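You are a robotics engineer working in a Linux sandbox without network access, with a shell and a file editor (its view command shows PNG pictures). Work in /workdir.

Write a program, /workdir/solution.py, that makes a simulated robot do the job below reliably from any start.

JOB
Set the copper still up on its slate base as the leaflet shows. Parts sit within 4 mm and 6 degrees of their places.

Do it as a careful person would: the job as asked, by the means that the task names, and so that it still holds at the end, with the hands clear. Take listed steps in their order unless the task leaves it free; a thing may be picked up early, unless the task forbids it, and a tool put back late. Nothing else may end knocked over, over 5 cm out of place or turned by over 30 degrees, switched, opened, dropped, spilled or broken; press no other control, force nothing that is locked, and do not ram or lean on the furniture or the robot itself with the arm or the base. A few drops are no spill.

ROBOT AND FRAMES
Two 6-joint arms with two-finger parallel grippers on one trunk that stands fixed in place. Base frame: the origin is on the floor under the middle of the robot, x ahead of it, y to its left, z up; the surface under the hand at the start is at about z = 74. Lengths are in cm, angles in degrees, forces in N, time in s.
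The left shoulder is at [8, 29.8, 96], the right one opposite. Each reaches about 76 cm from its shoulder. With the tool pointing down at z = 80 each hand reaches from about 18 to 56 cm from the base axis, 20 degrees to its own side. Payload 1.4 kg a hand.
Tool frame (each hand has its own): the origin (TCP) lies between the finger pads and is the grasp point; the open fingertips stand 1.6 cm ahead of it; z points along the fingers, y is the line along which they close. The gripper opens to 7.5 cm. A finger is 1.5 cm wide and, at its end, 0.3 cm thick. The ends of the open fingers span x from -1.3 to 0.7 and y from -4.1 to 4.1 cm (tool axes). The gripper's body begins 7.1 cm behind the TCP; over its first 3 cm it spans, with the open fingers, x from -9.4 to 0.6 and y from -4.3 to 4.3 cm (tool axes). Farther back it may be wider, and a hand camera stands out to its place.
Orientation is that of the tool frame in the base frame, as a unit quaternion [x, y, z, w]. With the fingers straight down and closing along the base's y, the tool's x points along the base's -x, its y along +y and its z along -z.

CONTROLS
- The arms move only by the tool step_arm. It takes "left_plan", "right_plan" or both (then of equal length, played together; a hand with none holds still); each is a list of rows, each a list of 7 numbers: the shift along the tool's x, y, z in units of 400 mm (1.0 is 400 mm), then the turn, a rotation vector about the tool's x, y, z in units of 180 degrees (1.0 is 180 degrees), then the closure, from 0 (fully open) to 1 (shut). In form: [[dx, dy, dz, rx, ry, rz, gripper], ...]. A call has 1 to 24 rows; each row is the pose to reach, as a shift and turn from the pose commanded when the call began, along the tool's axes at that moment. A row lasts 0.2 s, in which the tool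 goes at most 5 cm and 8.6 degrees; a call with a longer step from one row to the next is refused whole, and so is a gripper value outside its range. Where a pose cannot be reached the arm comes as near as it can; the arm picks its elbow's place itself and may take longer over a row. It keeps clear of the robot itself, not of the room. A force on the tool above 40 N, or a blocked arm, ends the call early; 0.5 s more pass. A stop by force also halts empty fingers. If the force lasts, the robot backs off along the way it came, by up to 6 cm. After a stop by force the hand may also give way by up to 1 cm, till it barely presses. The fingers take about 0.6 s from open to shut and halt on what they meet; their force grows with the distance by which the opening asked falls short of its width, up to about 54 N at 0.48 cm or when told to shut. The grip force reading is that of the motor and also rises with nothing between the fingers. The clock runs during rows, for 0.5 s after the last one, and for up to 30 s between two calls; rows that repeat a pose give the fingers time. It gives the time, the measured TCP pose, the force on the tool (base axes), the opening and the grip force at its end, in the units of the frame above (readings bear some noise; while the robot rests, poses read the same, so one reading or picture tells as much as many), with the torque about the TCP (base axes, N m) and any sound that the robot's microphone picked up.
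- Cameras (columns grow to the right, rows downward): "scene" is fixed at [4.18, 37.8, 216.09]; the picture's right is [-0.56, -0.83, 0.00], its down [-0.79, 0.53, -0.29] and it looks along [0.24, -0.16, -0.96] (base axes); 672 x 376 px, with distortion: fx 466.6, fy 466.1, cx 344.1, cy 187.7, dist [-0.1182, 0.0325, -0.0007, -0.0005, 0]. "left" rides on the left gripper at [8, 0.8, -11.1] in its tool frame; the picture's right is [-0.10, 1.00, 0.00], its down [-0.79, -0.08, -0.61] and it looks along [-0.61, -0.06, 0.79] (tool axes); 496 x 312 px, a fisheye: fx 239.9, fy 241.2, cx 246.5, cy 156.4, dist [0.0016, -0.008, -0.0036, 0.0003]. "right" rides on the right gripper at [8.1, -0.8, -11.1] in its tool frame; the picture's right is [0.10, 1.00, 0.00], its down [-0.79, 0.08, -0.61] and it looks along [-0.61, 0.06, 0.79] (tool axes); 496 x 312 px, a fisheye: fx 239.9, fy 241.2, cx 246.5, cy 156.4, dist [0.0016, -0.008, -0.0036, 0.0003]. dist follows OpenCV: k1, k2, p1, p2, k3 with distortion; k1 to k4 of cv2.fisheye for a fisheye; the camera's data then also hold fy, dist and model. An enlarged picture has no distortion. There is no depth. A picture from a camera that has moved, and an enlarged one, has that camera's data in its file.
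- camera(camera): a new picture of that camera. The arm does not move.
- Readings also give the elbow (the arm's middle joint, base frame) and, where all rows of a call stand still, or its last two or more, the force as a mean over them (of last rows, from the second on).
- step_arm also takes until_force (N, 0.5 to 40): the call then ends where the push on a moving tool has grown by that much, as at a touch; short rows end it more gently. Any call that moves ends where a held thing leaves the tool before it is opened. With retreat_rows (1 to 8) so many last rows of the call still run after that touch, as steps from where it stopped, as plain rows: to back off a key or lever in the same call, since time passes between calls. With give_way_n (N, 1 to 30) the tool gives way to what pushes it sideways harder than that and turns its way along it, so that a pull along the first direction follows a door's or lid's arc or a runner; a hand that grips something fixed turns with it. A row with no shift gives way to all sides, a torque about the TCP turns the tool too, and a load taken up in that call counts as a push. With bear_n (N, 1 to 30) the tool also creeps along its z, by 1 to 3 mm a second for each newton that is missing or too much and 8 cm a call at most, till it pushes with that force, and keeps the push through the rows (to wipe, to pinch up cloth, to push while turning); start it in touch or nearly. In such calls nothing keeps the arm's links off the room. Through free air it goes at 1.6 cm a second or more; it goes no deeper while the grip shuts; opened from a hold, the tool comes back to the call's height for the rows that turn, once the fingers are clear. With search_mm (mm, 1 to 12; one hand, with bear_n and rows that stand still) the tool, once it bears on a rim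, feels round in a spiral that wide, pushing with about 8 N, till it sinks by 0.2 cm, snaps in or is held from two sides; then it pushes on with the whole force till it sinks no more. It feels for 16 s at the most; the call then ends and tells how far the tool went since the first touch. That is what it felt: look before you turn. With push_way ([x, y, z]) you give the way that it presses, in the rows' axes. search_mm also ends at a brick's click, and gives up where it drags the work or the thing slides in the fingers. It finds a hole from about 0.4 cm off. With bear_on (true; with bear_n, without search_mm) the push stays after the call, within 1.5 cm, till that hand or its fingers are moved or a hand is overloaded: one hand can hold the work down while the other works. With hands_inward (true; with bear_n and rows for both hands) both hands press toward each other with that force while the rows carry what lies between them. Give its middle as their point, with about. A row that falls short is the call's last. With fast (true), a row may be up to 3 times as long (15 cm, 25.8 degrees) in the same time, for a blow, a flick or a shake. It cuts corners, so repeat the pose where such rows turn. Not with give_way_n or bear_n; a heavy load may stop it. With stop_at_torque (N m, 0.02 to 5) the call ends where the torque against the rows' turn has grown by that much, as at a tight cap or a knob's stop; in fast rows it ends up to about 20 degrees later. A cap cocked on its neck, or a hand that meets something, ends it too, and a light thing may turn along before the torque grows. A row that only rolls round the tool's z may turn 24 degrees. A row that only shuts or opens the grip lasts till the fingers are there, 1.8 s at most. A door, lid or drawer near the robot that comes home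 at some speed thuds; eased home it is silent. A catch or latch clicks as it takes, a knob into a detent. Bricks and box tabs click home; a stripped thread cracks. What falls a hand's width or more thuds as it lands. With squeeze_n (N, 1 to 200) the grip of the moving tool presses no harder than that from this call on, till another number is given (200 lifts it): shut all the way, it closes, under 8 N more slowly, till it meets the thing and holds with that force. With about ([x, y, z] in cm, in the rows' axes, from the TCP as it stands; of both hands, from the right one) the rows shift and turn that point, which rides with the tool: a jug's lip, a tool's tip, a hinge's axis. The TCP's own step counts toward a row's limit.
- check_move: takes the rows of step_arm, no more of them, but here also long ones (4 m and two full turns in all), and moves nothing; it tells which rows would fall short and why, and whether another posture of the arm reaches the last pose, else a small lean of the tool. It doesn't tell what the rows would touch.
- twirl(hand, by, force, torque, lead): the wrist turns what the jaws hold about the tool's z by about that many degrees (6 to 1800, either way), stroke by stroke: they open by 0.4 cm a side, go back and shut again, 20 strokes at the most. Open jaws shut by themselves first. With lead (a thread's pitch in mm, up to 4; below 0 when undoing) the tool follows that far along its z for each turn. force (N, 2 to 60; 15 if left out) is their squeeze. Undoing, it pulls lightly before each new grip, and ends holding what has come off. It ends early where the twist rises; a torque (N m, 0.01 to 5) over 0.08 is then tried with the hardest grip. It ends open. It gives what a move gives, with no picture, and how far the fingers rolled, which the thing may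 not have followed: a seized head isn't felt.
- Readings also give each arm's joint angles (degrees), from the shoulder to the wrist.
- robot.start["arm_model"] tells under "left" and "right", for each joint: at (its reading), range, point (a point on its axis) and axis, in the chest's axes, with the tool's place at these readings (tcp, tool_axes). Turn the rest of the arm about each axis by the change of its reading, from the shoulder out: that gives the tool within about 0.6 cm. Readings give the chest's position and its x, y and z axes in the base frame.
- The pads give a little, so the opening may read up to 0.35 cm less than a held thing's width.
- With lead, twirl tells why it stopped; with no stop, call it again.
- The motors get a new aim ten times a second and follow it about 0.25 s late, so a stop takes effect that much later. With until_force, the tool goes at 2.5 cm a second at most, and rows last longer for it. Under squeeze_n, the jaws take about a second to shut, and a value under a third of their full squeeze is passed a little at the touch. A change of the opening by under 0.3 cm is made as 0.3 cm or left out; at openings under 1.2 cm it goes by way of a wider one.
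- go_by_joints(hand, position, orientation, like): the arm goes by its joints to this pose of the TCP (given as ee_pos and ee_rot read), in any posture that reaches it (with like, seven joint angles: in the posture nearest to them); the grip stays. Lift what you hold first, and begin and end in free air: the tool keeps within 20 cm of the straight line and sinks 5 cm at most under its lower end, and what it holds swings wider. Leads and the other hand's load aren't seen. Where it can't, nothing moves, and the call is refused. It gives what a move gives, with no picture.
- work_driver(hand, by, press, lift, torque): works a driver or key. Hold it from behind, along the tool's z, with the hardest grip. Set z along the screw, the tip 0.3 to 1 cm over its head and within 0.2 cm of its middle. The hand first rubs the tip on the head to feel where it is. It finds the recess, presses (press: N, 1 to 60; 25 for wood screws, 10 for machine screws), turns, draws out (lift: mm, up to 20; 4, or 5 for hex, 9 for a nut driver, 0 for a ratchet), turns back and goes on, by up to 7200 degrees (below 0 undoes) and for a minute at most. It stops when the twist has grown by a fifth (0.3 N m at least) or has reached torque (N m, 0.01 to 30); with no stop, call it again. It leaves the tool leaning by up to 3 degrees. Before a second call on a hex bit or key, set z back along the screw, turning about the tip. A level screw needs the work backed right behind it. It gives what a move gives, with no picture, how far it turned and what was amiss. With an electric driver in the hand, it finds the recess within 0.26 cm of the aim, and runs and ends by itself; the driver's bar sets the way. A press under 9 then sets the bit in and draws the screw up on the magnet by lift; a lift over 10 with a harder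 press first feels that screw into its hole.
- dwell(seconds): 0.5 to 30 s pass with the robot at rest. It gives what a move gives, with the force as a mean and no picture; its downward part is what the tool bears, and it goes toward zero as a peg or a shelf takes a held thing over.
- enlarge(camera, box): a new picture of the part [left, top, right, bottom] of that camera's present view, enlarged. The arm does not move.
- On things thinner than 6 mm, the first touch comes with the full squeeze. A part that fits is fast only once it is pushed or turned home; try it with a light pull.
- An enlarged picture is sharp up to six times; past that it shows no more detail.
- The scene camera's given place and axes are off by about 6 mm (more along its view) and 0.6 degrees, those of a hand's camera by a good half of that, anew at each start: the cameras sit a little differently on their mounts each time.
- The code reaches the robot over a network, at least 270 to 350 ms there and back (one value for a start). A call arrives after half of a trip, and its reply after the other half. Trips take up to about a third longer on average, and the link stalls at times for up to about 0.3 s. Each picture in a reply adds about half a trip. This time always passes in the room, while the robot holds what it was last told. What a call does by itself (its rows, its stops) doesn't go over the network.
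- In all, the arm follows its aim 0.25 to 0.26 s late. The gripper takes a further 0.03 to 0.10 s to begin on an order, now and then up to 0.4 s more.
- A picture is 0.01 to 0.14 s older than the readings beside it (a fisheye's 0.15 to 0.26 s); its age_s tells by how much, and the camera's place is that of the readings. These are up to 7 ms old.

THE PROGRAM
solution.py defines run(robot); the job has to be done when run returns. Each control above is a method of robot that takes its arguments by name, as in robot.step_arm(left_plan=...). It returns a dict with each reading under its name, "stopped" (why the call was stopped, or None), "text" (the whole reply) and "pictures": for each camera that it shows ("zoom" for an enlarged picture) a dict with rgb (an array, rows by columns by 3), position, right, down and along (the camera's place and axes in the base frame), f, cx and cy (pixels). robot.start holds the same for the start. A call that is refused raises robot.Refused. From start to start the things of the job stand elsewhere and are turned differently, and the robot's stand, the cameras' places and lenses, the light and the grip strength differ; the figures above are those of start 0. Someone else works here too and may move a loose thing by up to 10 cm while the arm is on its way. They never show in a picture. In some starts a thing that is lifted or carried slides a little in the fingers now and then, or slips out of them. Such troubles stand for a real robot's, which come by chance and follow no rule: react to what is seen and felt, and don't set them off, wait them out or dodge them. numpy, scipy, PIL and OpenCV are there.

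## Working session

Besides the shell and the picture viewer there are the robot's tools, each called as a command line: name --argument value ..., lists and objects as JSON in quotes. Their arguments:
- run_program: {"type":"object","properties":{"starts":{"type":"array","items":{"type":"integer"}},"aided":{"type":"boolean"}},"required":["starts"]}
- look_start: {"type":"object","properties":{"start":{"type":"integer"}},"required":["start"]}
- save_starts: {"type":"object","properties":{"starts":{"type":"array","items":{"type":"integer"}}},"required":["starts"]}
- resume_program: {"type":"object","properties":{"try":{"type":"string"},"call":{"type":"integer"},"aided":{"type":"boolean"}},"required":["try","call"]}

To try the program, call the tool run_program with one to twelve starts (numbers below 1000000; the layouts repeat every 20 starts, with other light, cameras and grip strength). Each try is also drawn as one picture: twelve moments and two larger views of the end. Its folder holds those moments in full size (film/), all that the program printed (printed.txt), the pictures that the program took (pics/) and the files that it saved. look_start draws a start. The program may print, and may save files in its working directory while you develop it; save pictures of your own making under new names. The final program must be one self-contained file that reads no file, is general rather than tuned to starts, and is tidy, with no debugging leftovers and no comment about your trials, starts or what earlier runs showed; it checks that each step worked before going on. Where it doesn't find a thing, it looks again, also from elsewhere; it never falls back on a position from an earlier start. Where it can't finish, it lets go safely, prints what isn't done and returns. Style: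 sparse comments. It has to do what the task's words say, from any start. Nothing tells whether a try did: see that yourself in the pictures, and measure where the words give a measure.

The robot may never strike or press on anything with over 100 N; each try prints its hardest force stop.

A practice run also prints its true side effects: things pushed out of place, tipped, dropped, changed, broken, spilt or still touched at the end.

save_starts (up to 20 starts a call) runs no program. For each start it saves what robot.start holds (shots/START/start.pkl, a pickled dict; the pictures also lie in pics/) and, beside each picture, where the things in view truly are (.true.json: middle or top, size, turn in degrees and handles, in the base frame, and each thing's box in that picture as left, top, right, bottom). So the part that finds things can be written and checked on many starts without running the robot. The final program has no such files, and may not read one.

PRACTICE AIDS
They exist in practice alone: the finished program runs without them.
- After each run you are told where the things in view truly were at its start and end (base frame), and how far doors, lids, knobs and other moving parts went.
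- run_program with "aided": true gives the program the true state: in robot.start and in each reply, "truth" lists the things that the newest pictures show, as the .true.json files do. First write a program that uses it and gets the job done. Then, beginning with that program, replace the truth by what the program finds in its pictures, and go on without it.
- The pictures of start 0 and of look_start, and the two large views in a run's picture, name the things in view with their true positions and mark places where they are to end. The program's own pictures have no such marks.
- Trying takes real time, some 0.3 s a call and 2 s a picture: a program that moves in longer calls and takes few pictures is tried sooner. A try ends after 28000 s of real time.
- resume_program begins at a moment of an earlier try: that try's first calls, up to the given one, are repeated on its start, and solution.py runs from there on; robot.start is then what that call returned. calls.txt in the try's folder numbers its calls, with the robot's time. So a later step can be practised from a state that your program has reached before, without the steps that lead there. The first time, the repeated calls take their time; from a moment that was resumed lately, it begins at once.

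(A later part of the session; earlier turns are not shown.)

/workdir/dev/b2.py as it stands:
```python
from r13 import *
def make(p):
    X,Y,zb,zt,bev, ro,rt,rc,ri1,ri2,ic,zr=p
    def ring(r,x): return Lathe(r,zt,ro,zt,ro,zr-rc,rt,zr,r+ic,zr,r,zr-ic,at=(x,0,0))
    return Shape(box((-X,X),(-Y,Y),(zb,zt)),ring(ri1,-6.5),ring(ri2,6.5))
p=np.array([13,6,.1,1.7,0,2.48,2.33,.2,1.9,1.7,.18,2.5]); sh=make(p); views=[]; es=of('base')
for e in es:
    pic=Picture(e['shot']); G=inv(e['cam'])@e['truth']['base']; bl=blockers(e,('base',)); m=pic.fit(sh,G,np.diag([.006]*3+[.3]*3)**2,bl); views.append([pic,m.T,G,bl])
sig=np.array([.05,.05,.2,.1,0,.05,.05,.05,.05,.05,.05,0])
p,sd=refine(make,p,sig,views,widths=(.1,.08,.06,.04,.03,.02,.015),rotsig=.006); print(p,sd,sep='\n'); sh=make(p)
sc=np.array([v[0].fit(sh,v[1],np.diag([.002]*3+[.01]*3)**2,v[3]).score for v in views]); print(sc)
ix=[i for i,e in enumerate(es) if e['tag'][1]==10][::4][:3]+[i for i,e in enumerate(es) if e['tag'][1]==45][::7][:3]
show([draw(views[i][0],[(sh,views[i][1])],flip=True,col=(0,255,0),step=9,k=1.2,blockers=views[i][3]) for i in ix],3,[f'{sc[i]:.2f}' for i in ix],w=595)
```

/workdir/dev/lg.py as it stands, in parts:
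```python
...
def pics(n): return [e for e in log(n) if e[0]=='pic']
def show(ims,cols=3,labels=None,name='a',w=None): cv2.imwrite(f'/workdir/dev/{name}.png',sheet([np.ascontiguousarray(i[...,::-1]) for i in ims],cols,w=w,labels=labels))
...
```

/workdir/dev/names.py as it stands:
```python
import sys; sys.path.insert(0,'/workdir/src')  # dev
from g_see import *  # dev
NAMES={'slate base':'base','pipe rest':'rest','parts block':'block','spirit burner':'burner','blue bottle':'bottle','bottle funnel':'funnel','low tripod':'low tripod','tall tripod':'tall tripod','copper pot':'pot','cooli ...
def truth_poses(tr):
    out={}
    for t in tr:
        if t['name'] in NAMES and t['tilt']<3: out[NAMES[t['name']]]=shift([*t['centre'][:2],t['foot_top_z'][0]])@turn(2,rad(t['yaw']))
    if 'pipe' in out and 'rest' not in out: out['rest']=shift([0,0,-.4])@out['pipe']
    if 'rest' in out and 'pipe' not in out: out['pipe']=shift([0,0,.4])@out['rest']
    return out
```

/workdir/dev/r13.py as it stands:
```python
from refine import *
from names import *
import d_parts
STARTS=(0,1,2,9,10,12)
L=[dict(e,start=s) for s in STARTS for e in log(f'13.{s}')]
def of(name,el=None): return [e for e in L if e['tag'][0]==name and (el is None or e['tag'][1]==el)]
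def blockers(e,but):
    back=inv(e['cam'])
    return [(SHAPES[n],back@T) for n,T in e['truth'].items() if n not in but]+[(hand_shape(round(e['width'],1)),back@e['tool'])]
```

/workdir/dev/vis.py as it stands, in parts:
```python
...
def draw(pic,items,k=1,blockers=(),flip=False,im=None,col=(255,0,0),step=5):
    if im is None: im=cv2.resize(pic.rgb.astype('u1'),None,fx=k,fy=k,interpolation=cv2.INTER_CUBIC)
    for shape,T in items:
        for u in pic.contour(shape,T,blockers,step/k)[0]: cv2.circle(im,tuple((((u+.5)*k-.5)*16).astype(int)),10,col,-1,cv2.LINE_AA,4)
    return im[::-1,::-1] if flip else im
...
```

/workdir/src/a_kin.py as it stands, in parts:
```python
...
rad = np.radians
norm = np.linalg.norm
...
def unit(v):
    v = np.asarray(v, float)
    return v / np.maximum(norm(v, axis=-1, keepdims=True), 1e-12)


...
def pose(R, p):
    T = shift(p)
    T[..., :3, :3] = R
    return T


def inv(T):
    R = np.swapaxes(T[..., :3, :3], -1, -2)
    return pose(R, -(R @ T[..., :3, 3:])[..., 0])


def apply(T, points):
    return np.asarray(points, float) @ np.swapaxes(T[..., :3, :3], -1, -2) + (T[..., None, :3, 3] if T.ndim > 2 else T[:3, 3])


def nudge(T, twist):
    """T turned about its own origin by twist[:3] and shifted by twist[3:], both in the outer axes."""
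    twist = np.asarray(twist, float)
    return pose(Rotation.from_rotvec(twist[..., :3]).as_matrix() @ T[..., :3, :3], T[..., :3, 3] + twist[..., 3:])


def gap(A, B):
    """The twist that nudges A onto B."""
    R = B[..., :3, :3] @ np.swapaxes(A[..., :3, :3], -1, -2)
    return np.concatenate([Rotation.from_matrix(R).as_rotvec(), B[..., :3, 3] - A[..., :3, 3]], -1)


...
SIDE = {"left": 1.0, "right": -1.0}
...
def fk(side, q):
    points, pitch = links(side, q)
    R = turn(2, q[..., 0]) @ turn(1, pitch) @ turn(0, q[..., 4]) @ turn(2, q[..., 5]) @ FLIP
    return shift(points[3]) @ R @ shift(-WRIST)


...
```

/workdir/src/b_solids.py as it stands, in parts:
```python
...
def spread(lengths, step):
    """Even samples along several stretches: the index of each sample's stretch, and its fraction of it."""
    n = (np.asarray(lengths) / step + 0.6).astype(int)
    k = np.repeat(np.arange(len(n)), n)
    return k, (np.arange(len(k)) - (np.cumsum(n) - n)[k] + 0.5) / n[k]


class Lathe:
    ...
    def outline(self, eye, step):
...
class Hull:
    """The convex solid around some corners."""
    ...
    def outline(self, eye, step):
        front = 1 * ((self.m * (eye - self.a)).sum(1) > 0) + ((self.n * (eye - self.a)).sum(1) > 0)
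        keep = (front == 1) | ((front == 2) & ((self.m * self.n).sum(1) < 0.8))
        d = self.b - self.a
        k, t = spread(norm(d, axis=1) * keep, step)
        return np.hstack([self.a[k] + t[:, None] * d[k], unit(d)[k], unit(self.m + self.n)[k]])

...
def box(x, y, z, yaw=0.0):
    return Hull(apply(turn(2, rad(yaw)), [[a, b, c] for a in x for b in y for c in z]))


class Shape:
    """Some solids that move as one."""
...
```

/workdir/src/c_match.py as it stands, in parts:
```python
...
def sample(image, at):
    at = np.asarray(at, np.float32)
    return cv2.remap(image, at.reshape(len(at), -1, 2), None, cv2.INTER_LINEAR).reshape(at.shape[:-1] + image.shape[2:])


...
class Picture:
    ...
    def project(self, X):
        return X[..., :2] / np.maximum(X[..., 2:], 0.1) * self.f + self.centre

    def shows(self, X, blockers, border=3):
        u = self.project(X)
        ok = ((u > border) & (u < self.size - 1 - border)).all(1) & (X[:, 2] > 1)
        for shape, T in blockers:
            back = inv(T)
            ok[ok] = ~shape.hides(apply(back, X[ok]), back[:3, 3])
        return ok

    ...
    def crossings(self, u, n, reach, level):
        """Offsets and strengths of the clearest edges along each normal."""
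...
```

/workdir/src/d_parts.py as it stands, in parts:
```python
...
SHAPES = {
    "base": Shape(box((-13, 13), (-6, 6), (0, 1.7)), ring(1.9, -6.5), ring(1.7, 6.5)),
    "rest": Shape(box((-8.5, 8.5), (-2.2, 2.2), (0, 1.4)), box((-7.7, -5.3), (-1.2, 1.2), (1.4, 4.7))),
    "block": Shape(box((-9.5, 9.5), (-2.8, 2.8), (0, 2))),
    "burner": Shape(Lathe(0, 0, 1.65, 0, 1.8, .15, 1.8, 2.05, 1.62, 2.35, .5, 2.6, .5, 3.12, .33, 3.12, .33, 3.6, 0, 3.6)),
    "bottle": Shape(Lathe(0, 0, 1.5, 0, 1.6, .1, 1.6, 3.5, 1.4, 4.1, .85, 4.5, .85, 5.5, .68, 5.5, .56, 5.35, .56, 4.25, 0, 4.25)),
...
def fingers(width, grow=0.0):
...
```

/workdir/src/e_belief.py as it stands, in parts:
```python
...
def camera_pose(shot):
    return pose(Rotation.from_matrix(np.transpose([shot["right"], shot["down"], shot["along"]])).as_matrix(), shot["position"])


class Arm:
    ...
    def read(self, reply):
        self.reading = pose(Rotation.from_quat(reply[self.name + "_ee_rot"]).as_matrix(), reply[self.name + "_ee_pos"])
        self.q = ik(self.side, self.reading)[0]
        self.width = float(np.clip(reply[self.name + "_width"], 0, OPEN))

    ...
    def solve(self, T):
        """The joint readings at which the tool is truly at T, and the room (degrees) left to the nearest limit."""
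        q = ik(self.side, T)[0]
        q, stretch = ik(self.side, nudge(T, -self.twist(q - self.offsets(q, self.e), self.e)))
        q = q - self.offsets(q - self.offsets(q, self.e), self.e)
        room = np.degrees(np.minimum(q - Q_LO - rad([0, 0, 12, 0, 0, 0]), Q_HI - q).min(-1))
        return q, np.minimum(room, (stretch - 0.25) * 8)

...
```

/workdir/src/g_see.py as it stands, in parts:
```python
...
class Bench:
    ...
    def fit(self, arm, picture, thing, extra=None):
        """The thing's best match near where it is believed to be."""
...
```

View /workdir/dev/a.png

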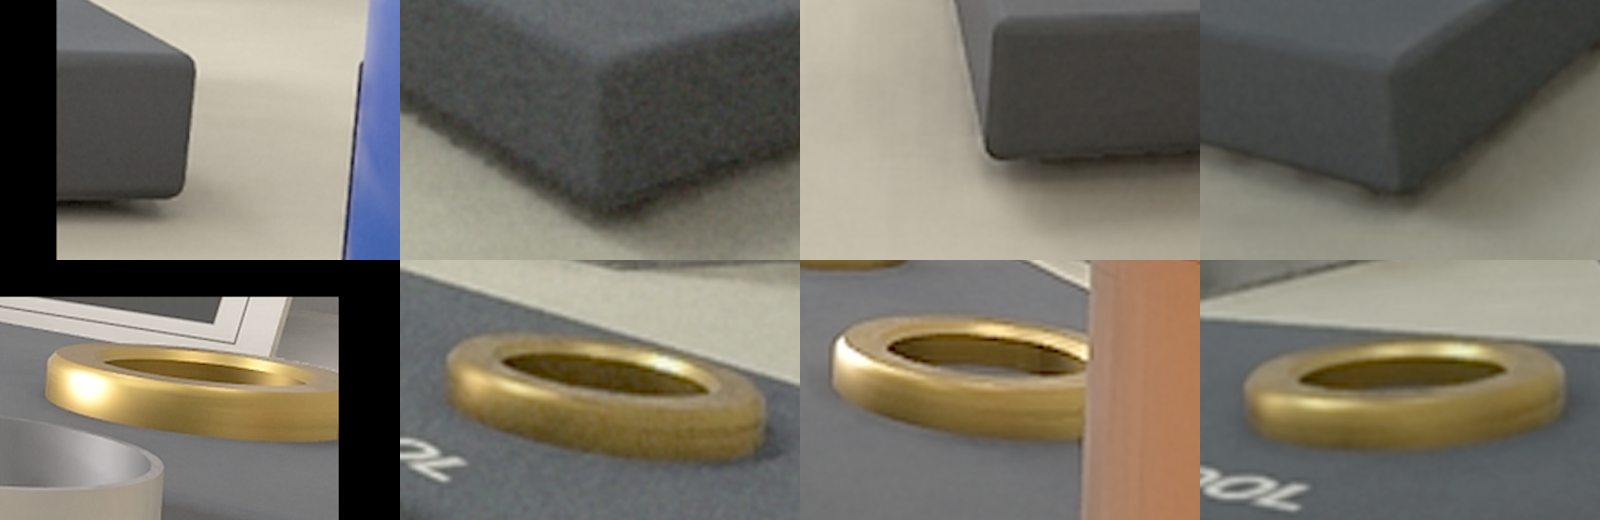

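```bash
cd /workdir/dev; python3 - <<'E'
s=open('../src/b_solids.py').read()
s=s.replace("((self.m * self.n).sum(1) < 0.8))\n        d = self.b","((self.m * self.n).sum(1) < 0.5))\n        d = self.b")
open('../src/b_solids.py','w').write(s)
s=open('b2.py').read()
s=s.replace("box((-X,X),(-Y,Y),(zb,zt))","Hull(np.vstack([box((-X+a,X-a),(-Y+b,Y-b),(zb+c,zt-c)).corners for a,b,c in bev*(1-np.eye(3))]))")
s=s.replace("p=np.array([13,6,.1,1.7,0,2.48,2.33,.2,1.9,1.7,.18,2.5])","p=np.array([13,6,.2,1.8,.1,2.48,2.33,.15,1.9,1.7,.15,2.5])").replace("sig=np.array([.05,.05,.2,.1,0,.05,.05,.05,.05,.05,.05,0])","sig=np.array([.005,.005,.2,.1,.05,.05,.05,.05,.05,.05,.05,0])").replace("(.1,.08,.06,.04,.03,.02,.015)","(.06,.04,.03,.02,.015)").replace("np.diag([.006]*3+[.3]*3)**2,bl)","np.diag([.01]*3+[.6]*3)**2,bl)")
s=s.replace("[::4][:3]+[i for i,e in enumerate(es) if e['tag'][1]==45][::7][:3]","[::4][:2]+[i for i,e in enumerate(es) if e['tag'][1]==45][::7][:1]")
open('b2.py','w').write(s)
E
rm -f a.png; time python3 b2.py
```

```text
[12.99  6.    0.16  1.79  0.13  2.47  2.42  0.15  1.87  1.68  0.15  2.5 ]
[0.   0.   0.   0.   0.01 0.   0.   0.01 0.   0.   0.   0.  ]
[0.74 0.76 0.8  0.7  0.75 0.64 0.82 0.82 0.82 0.82 0.65 0.64 0.78 0.78 0.8  0.77 0.61 0.62 0.84 0.83 0.83 0.84 0.66 0.69 0.77 0.78 0.7  0.76 0.57 0.63 0.79 0.8  0.81 0.77 0.65 0.65 0.76 0.76 0.79
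 0.8  0.78 0.7  0.78 0.77 0.81 0.8  0.72 0.73 0.73 0.78 0.78 0.62 0.7  0.8  0.79 0.79 0.78 0.77 0.78 0.8  0.79 0.83 0.83 0.66 0.58 0.77 0.77 0.78 0.77 0.71 0.6 ]
real	0m7.687s
user	0m7.403s
sys	0m0.484s
```

View /workdir/dev/a.png

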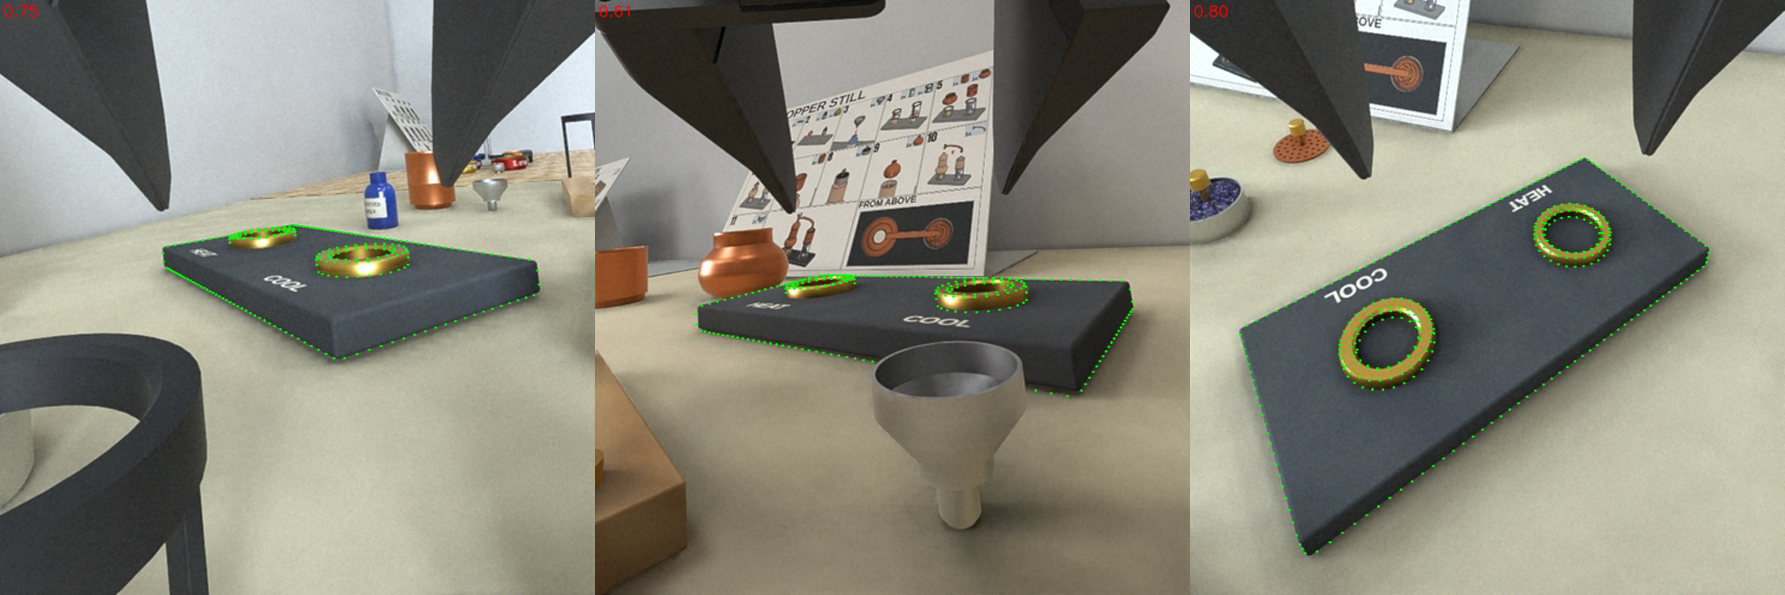

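```bash
cd /workdir/dev; cat > k1.py <<'E'
from r13 import *
ims=[]
for e in [e for e in of('block') if e['tag'][1]==45][:3]:
    pic=Picture(e['shot']); G=inv(e['cam'])@e['truth']['block']; m=pic.fit(SHAPES['block'],G,np.diag([.01]*3+[.4]*3)**2,blockers(e,('block',))); print(m.score)
    x,y=np.meshgrid(np.arange(-10,10,.025),np.arange(3.2,-3.2,-.025)); u=pic.project(apply(m.T,np.dstack([x,y,2+0*x])))
    im=sample(e['shot']['rgb'],u).copy(); im[128,::4]=0
    for k in range(-9,10): im[120:136,400+40*k]=255*(k%5==0)
    ims.append(im)
A=np.vstack(ims)
fs=[e for e in L if e['tag'][0]=='fingers' and e['start']==0]
B=[]
for e in fs:
    pic=Picture(e['shot']); w=e['width']; print(e['arm'],w,pic.f)
    B.append(cv2.resize(np.ascontiguousarray(draw(pic,[(Shape(*fingers(w)),inv(e['mount'])@inv(e['tool'])@e['tool'] if 0 else inv(e['mount']@inv(e['mount']))@inv(pose(np.eye(3),[0,0,0]))@inv(camera_pose(e['shot']))@fk(SIDE[e['arm']],e['q']))],flip=True,col=(0,255,0),step=6)),(384,384)))
cv2.imwrite('a.png',np.hstack([A,np.vstack([np.hstack(B[:2]),np.hstack(B[2:])])])[...,::-1])
E
rm -f a.png; time python3 k1.py
```

```text
0.6446118423561177
0.8815492042258668
0.7931634196590249
left 2.02 1038.6
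left 7.49 497.1
right 1.98 1037.4
right 7.46 494.1
real	0m0.554s
user	0m0.628s
sys	0m0.129s
```

View /workdir/dev/a.png

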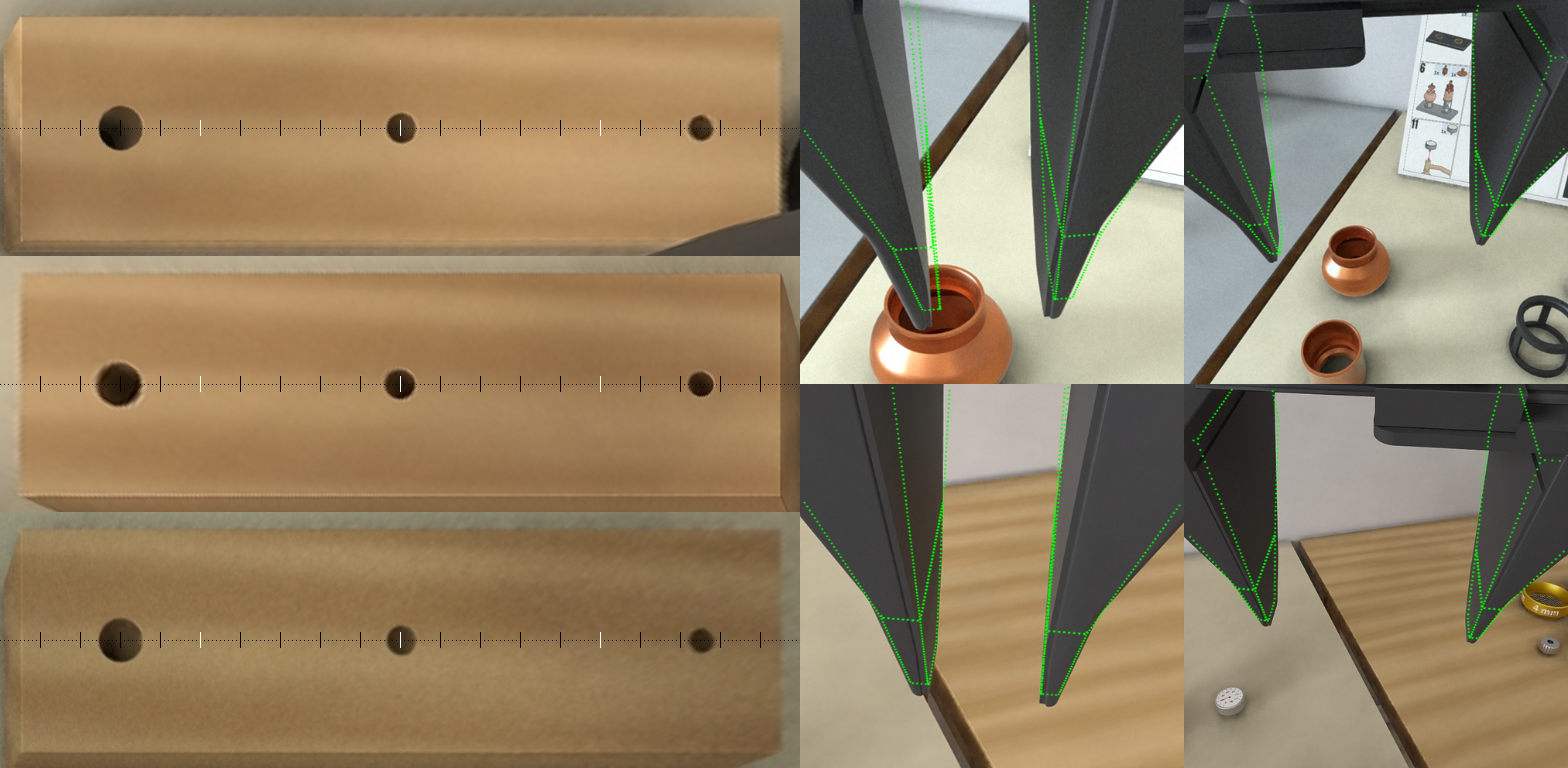

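```bash
cd /workdir/dev; cat > k2.py <<'E'
from r13 import *
def blades(p,width):
    tip,xf,t0,xb0,rx,s1,xb1,t1,s2,xb2,t2,gapw,tb0,tb1,tb2,xf2=p
    def blade(side,*rows): return Hull([[x,side*(width/2+gapw+y),tip-s] for s,x,th in rows for y in (0,th)])
    k=(s1,xf,t1),(s1,xb1,tb1)
    return Shape(*[blade(sd,*rows,*k) for sd in (1,-1) for rows in ([(0,xf-rx,t0),(0,xb0+rx,tb0),(.2,xf,t0+.03),(.2,xb0,tb0+.03)],[(s2,xb2,tb2),(s2,xf2,t2)])])
p=np.array([1.55,.65,.28,-.5,.2,2.2,-2,.62,5.4,-4.8,1.6,0,.28,.6,1.6,.65])
fs=[e for e in L if e['tag'][0]=='fingers']; pics=[Picture(e['shot']) for e in fs]
G=[inv(camera_pose(e['shot']))@fk(SIDE[e['arm']],e['q']) for e in fs]
if __name__=='__main__':
  from scipy.optimize import least_squares
  def pose_of(g,x): return inv(nudge(inv(g),x))
  X=np.zeros((len(fs)//2,6)); sx=np.r_[rad([.4]*3),.3,.3,.3]; p0=p.copy(); sig=np.array([.1,.05,.05,.3,.1,.5,.4,.1,.01,.6,.3,.05,.1,.2,.5,.2])
  for i in range(0,len(fs),2):
    m=pics[i+1].fit(blades(p,fs[i+1]['width']),G[i+1],np.diag([.007]*3+[.3]*3)**2); X[i//2]=gap(inv(G[i+1]),inv(m.T))
  for wd in (.1,.08,.06,.04,.03,.02,.015,.01,.01):
    data=[]
    for i,e in enumerate(fs):
        pic=pics[i]; T=pose_of(G[i],X[i//2]); w={2:2,7.5:7.5}[e['tag'][1]]; sh=blades(p,w); eye=inv(T)[:3,3]; step=.1
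        tape.clear(); mode[0]='rec'; rows=sh.outline(eye,step); mode[0]=None
        rows=rows[rows[:,2]>-3.2]; P=apply(T,rows[:,:3]); ok=pic.shows(P,()); rows=rows[ok];P=P[ok]
        t=rows[:,3:6]@T[:3,:3].T; n=unit(t[:,:2]*P[:,2:]-P[:,:2]*t[:,2:])[:,::-1]*[1,-1]; g=np.column_stack([n,-(n*P[:,:2]).sum(1)/P[:,2]])*pic.f/P[:,2:]
        J=np.column_stack([((apply(pose_of(G[i],X[i//2]+1e-4*np.eye(6)[k]),rows[:,:3])-P)*g).sum(1)/1e-4 for k in range(6)]); K=np.zeros((len(P),len(p)))
        for j in range(len(p)):
            s2=blades(p+.002*np.eye(len(p))[j],w); r2=np.vstack([s.outline(eye,.004) for s in s2.solids]); d,k=cKDTree(r2[:,:3]).query(rows[:,:3]); dv=r2[k,:3]-rows[:,:3]; dv-=(dv*rows[:,3:6]).sum(1)[:,None]*rows[:,3:6]
            K[:,j]=(dv@T[:3,:3].T*g).sum(1)/.002*(d<.01)
        ww=np.hypot(.6,wd*pic.f/13); off,st=pic.crossings(pic.project(P),n,3*ww,0); data.append((J,K,off,st,ww))
    N=len(p)+X.size; d=np.zeros(N)
    for it in range(8):
        A=np.diag(1/np.r_[sig,np.tile(sx,len(X))]**2); B=-A@np.r_[p-p0,X.ravel()]; sc=[]
        for i,(J,K,off,st,w) in enumerate(data):
            M=np.zeros((len(J),N)); M[:,:len(p)]=K; M[:,len(p)+i//2*6:][:,:6]=J
            r=off-(M@d)[:,None]; k=st*np.exp(-.5*(r/w)**2); tot=k.sum(1); ww=tot/(tot+.15)/w**2*.2; A=A+M.T@(M*ww[:,None]); B=B+M.T@(ww*(k*off).sum(1)/(tot+1e-9)); sc.append(k.max(1).mean())
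        d=np.linalg.solve(A,B)
    p=p+d[:len(p)]; X+=d[len(p):].reshape(-1,6)
  print(p,np.sqrt(np.diag(np.linalg.inv(A)))[:len(p)],np.array(sc),sep='\n'); print(X*[57.3,57.3,57.3,1,1,1]); print((X*[57.3,57.3,57.3,1,1,1]).mean(0))
  show([draw(pics[i],[(blades(p,fs[i]['tag'][1]),pose_of(G[i],X[i//2]))],flip=True,col=(0,255,0),step=8) for i in (0,1,10,11)],4,w=496)
E
rm -f a.png; time python3 k2.py
```

```text
[ 1.63  0.6   0.27 -0.39  0.08  1.15 -1.46  0.45  5.4  -4.2   1.05  0.01  0.28  0.7   1.6   1.08]
[0.07 0.04 0.   0.05 0.01 0.01 0.04 0.   0.01 0.05 0.01 0.   0.1  0.19 0.5  0.04]
[0.44 0.55 0.51 0.49 0.41 0.54 0.41 0.5  0.33 0.52 0.45 0.43 0.43 0.53 0.47 0.48 0.4  0.57 0.44 0.55 0.31 0.39 0.39 0.45]
[[-0.17 -0.74 -0.04  0.06 -0.21  0.09]
 [-0.18  0.48 -0.35  0.01 -0.12 -0.2 ]
 [-0.14 -0.5   0.33  0.5  -0.3  -0.64]
 [-0.52  0.05 -0.67 -0.09 -0.27 -0.42]
 [-0.61 -0.56  0.06  0.19 -0.05 -0.49]
 [-0.68  0.42 -0.26 -0.14 -0.13 -0.4 ]
 [-0.65 -0.62  0.21  0.09  0.12  0.32]
 [-0.14  0.19 -0.35  0.27 -0.25 -0.52]
 [ 0.01 -0.4  -0.45  0.29 -0.38  0.24]
 [ 0.1  -0.43 -0.15  0.18  0.34  0.4 ]
 [ 0.24 -0.53  0.55 -0.71  0.08  1.01]
 [-0.07 -0.42 -0.28 -0.2   0.16 -0.12]]
[-0.23 -0.26 -0.12  0.04 -0.08 -0.06]
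real	0m24.003s
user	0m25.348s
sys	0m0.212s
```

View /workdir/dev/a.png

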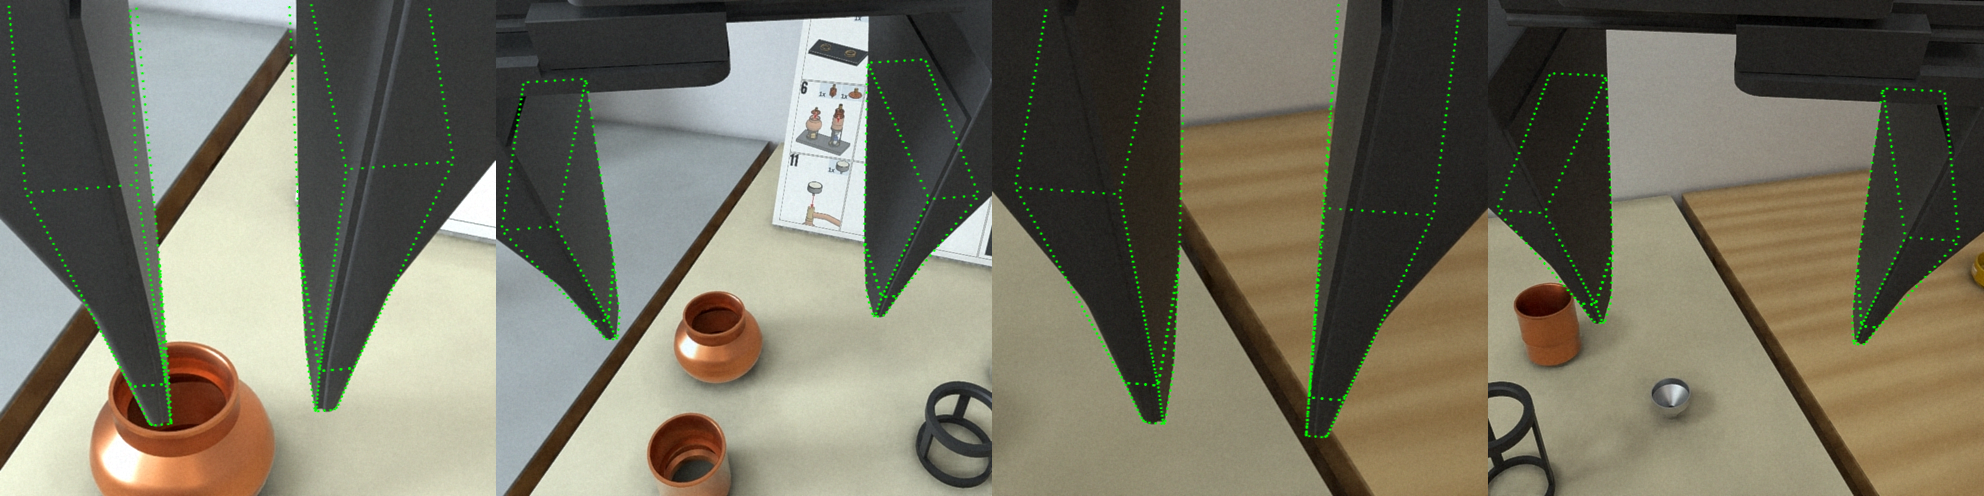

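```bash
cd /workdir/dev; cat > k3.py <<'E'
from r13 import *
class Wire:
    def __init__(s,*lines):
        s.a=np.vstack([np.array(l,float)[:-1] for l in lines]); s.d=np.vstack([np.diff(l,axis=0) for l in lines]); s.corners=np.vstack(lines)
    def outline(s,eye,step):
        k,t=b_solids.spread(norm(s.d,axis=1),step); return np.hstack([s.a[k]+t[:,None]*s.d[k],unit(s.d[k]),0*s.d[k]])
    def hits(s,P,D): return np.zeros(len(P),bool)
def wire(p,w):
    V=p.reshape(-1,3); return Shape(Wire(*[(V+[0,w/2,0])*[1,sd,1] for sd in (1,-1)]))
p=np.array([[.62,1.35,-3],[.62,.62,-.9],[.55,.27,1.5],[-.2,.25,1.6],[-.4,0,1.55],[-1.4,0,.5],[-3.6,0,-2.5]]).ravel()
sig=np.array([[.03,.3,0],[.03,.1,.4],[.05,.05,.1],[.1,.05,.02],[.2,0,.05],[.3,0,.3],[.5,0,0]]).ravel()+1e-4
fs=[e for e in L if e['tag'][0]=='fingers']; pics=[Picture(e['shot']) for e in fs]
G=[inv(camera_pose(e['shot']))@fk(SIDE[e['arm']],e['q']) for e in fs]
def pose_of(g,x): return inv(nudge(inv(g),x))
X=np.zeros((len(fs)//2,6)); sx=np.r_[rad([.4]*3),.3,.3,.3]; p0=p.copy()
for rep in range(2):
  for i in range(0,len(fs),2):
    m=pics[i+1].fit(wire(p,7.5),G[i+1],np.diag([.005]*3+[.3]*3)**2,tries=4); X[i//2]=gap(inv(G[i+1]),inv(m.T))
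  for wd in (.1,.08,.06,.04,.03,.02,.015,.01,.01):
    data=[]
    for i,e in enumerate(fs):
        pic=pics[i]; T=pose_of(G[i],X[i//2]); w=e['tag'][1] if i%2 else e['width']; sh=wire(p,w); eye=inv(T)[:3,3]; step=.07
        tape.clear(); mode[0]='rec'; rows=sh.solids[0].outline(eye,step); mode[0]=None
        P=apply(T,rows[:,:3]); ok=pic.shows(P,())&((w>5)|(rows[:,0]>.3)|(rows[:,1]*SIDE[e['arm']]<0)); rows=rows[ok];P=P[ok]
        t=rows[:,3:6]@T[:3,:3].T; n=unit(t[:,:2]*P[:,2:]-P[:,:2]*t[:,2:])[:,::-1]*[1,-1]; g=np.column_stack([n,-(n*P[:,:2]).sum(1)/P[:,2]])*pic.f/P[:,2:]
        J=np.column_stack([((apply(pose_of(G[i],X[i//2]+1e-4*np.eye(6)[k]),rows[:,:3])-P)*g).sum(1)/1e-4 for k in range(6)]); K=np.zeros((len(P),len(p)))
        for j in range(len(p)):
            mode[:]=['play',0]; r2=wire(p+.002*np.eye(len(p))[j],w).solids[0].outline(eye,step)[ok]; mode[0]=None
            K[:,j]=((r2[:,:3]-rows[:,:3])@T[:3,:3].T*g).sum(1)/.002
        ww=np.hypot(.6,(wd+.01*(w<5))*pic.f/13); off,st=pic.crossings(pic.project(P),n,3*ww,0); data.append((J,K,off,st,ww))
    N=len(p)+X.size; d=np.zeros(N)
    for it in range(8):
        A=np.diag(1/np.r_[sig,np.tile(sx,len(X))]**2); B=-A@np.r_[p-p0,X.ravel()]; sc=[]
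        for i,(J,K,off,st,w) in enumerate(data):
            M=np.zeros((len(J),N)); M[:,:len(p)]=K; M[:,len(p)+i//2*6:][:,:6]=J
            r=off-(M@d)[:,None]; k=st*np.exp(-.5*(r/w)**2); tot=k.sum(1); ww=tot/(tot+.15)/w**2*(.1 if i%2 else .03); A=A+M.T@(M*ww[:,None]); B=B+M.T@(ww*(k*off).sum(1)/(tot+1e-9)); sc.append(k.max(1).mean())
        d=np.linalg.solve(A,B)
    p=p+d[:len(p)]; X+=d[len(p):].reshape(-1,6)
print(p.reshape(-1,3),np.array(sc),sep='\n'); print(X*[57.3,57.3,57.3,1,1,1]); print((X*[57.3,57.3,57.3,1,1,1]).mean(0))
pickle.dump((p,X),open('k3.pkl','wb'))
show([draw(pics[i],[(wire(p,fs[i]['tag'][1]),pose_of(G[i],X[i//2]))],flip=True,col=(0,255,0),step=8) for i in (0,1,10,11)],4,w=496)
E
rm -f a.png; time python3 k3.py
```

```text
[[ 0.63  1.44 -3.  ]
 [ 0.59  0.76 -1.28]
 [ 0.6   0.17  1.95]
 [-0.11  0.04  1.6 ]
 [-0.45  0.    1.48]
 [-1.63  0.    0.24]
 [-3.39  0.   -2.5 ]]
[0.76 0.9  0.62 0.87 0.76 0.91 0.73 0.86 0.67 0.88 0.69 0.85 0.72 0.82 0.75 0.88 0.74 0.91 0.6  0.9  0.18 0.43 0.74 0.85]
[[ 0.12 -0.01  0.01 -0.13 -0.14 -0.03]
 [-0.11 -0.06 -0.08  0.07 -0.06 -0.12]
 [ 0.03  0.03  0.25  0.36 -0.27 -0.73]
 [-0.42 -0.29 -0.13 -0.06 -0.15 -0.37]
 [-0.24 -0.09  0.06  0.03  0.03 -0.57]
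 [-0.45  0.03  0.09 -0.09 -0.03 -0.34]
 [-0.18  0.01  0.34 -0.07  0.24  0.21]
 [ 0.07 -0.15 -0.04  0.31 -0.15 -0.46]
 [ 0.3   0.13 -0.28  0.13 -0.29  0.15]
 [-0.19  0.05 -0.18  0.04  0.28  0.32]
 [ 0.01 -0.43  0.15 -0.21 -0.25 -0.  ]
 [-0.36  0.16 -0.18 -0.38  0.12 -0.23]]
[-0.12 -0.05  0.    0.   -0.06 -0.18]
real	0m3.189s
user	0m5.183s
sys	0m0.263s
```

View /workdir/dev/a.png

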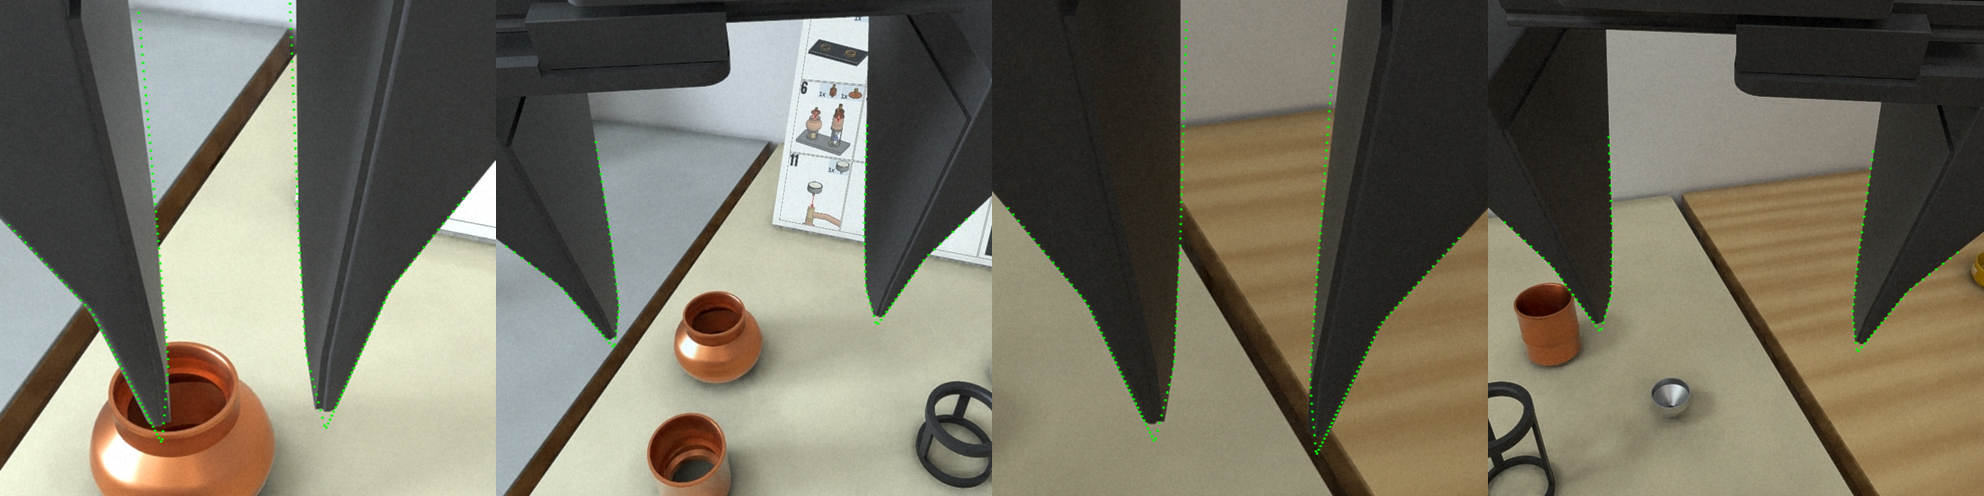

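```bash
cd /workdir/dev; python3 - <<'E'
s=open('k3.py').read()
a=s.index("p=np.array([[.62"); b=s.index("fs=[e")
s=s[:a]+"""p=np.array([[.62,1.44,-3],[.6,.76,-1.28],[.6,.24,1.56],[.55,0,1.6],[-.45,0,1.48],[-1.63,0,.24],[-3.4,0,-2.5]]).ravel()
sig=np.array([[.03,.3,0],[.03,.1,.4],[.03,.05,.01],[.05,0,.01],[.2,0,.05],[.3,0,.3],[.5,0,0]]).ravel()+1e-4
"""+s[b:]
s=s.replace("m=pics[i+1].fit(wire(p,7.5),G[i+1],np.diag([.005]*3+[.3]*3)**2,tries=4)","m=max([pics[i+1].fit(wire(p,7.5),nudge(G[i+1],[0,0,0,0,0,d]),np.diag([.005]*3+[.3]*3)**2) for d in (-1,-.5,0,.5,1)],key=lambda m:m.score)")
s=s.replace("(.1,.08,.06,.04,.03,.02,.015,.01,.01)","(.04,.03,.02,.015,.01,.01)").replace("(0,1,10,11)","(0,1,20,21)")
open('k3.py','w').write(s)
E
rm -f a.png; time python3 k3.py
```

```text
[[ 0.63  1.5  -3.  ]
 [ 0.6   0.76 -1.15]
 [ 0.61  0.26  1.56]
 [ 0.53  0.    1.6 ]
 [-0.53 -0.    1.52]
 [-1.71  0.    0.21]
 [-3.45  0.   -2.5 ]]
[0.86 0.96 0.69 0.93 0.86 0.96 0.81 0.92 0.78 0.94 0.78 0.92 0.8  0.89 0.85 0.94 0.86 0.97 0.7  0.96 0.78 0.82 0.82 0.9 ]
[[ 0.15 -0.01 -0.01 -0.11 -0.14  0.09]
 [-0.15 -0.02 -0.03  0.08 -0.06 -0.01]
 [ 0.06  0.03  0.23  0.37 -0.27 -0.61]
 [-0.46 -0.28 -0.09 -0.05 -0.15 -0.25]
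 [-0.21 -0.1   0.04  0.04  0.03 -0.45]
 [-0.49  0.04  0.12 -0.08 -0.03 -0.22]
 [-0.12  0.03  0.32 -0.06  0.24  0.32]
 [ 0.04 -0.16 -0.01  0.32 -0.15 -0.34]
 [ 0.31  0.12 -0.31  0.15 -0.29  0.26]
 [-0.21  0.08 -0.15  0.05  0.28  0.43]
 [-0.11 -0.02  0.27 -0.81 -0.02  1.03]
 [-0.39  0.19 -0.17 -0.37  0.12 -0.12]]
[-0.13 -0.01  0.02 -0.04 -0.04  0.01]
real	0m2.700s
user	0m3.921s
sys	0m0.212s
```

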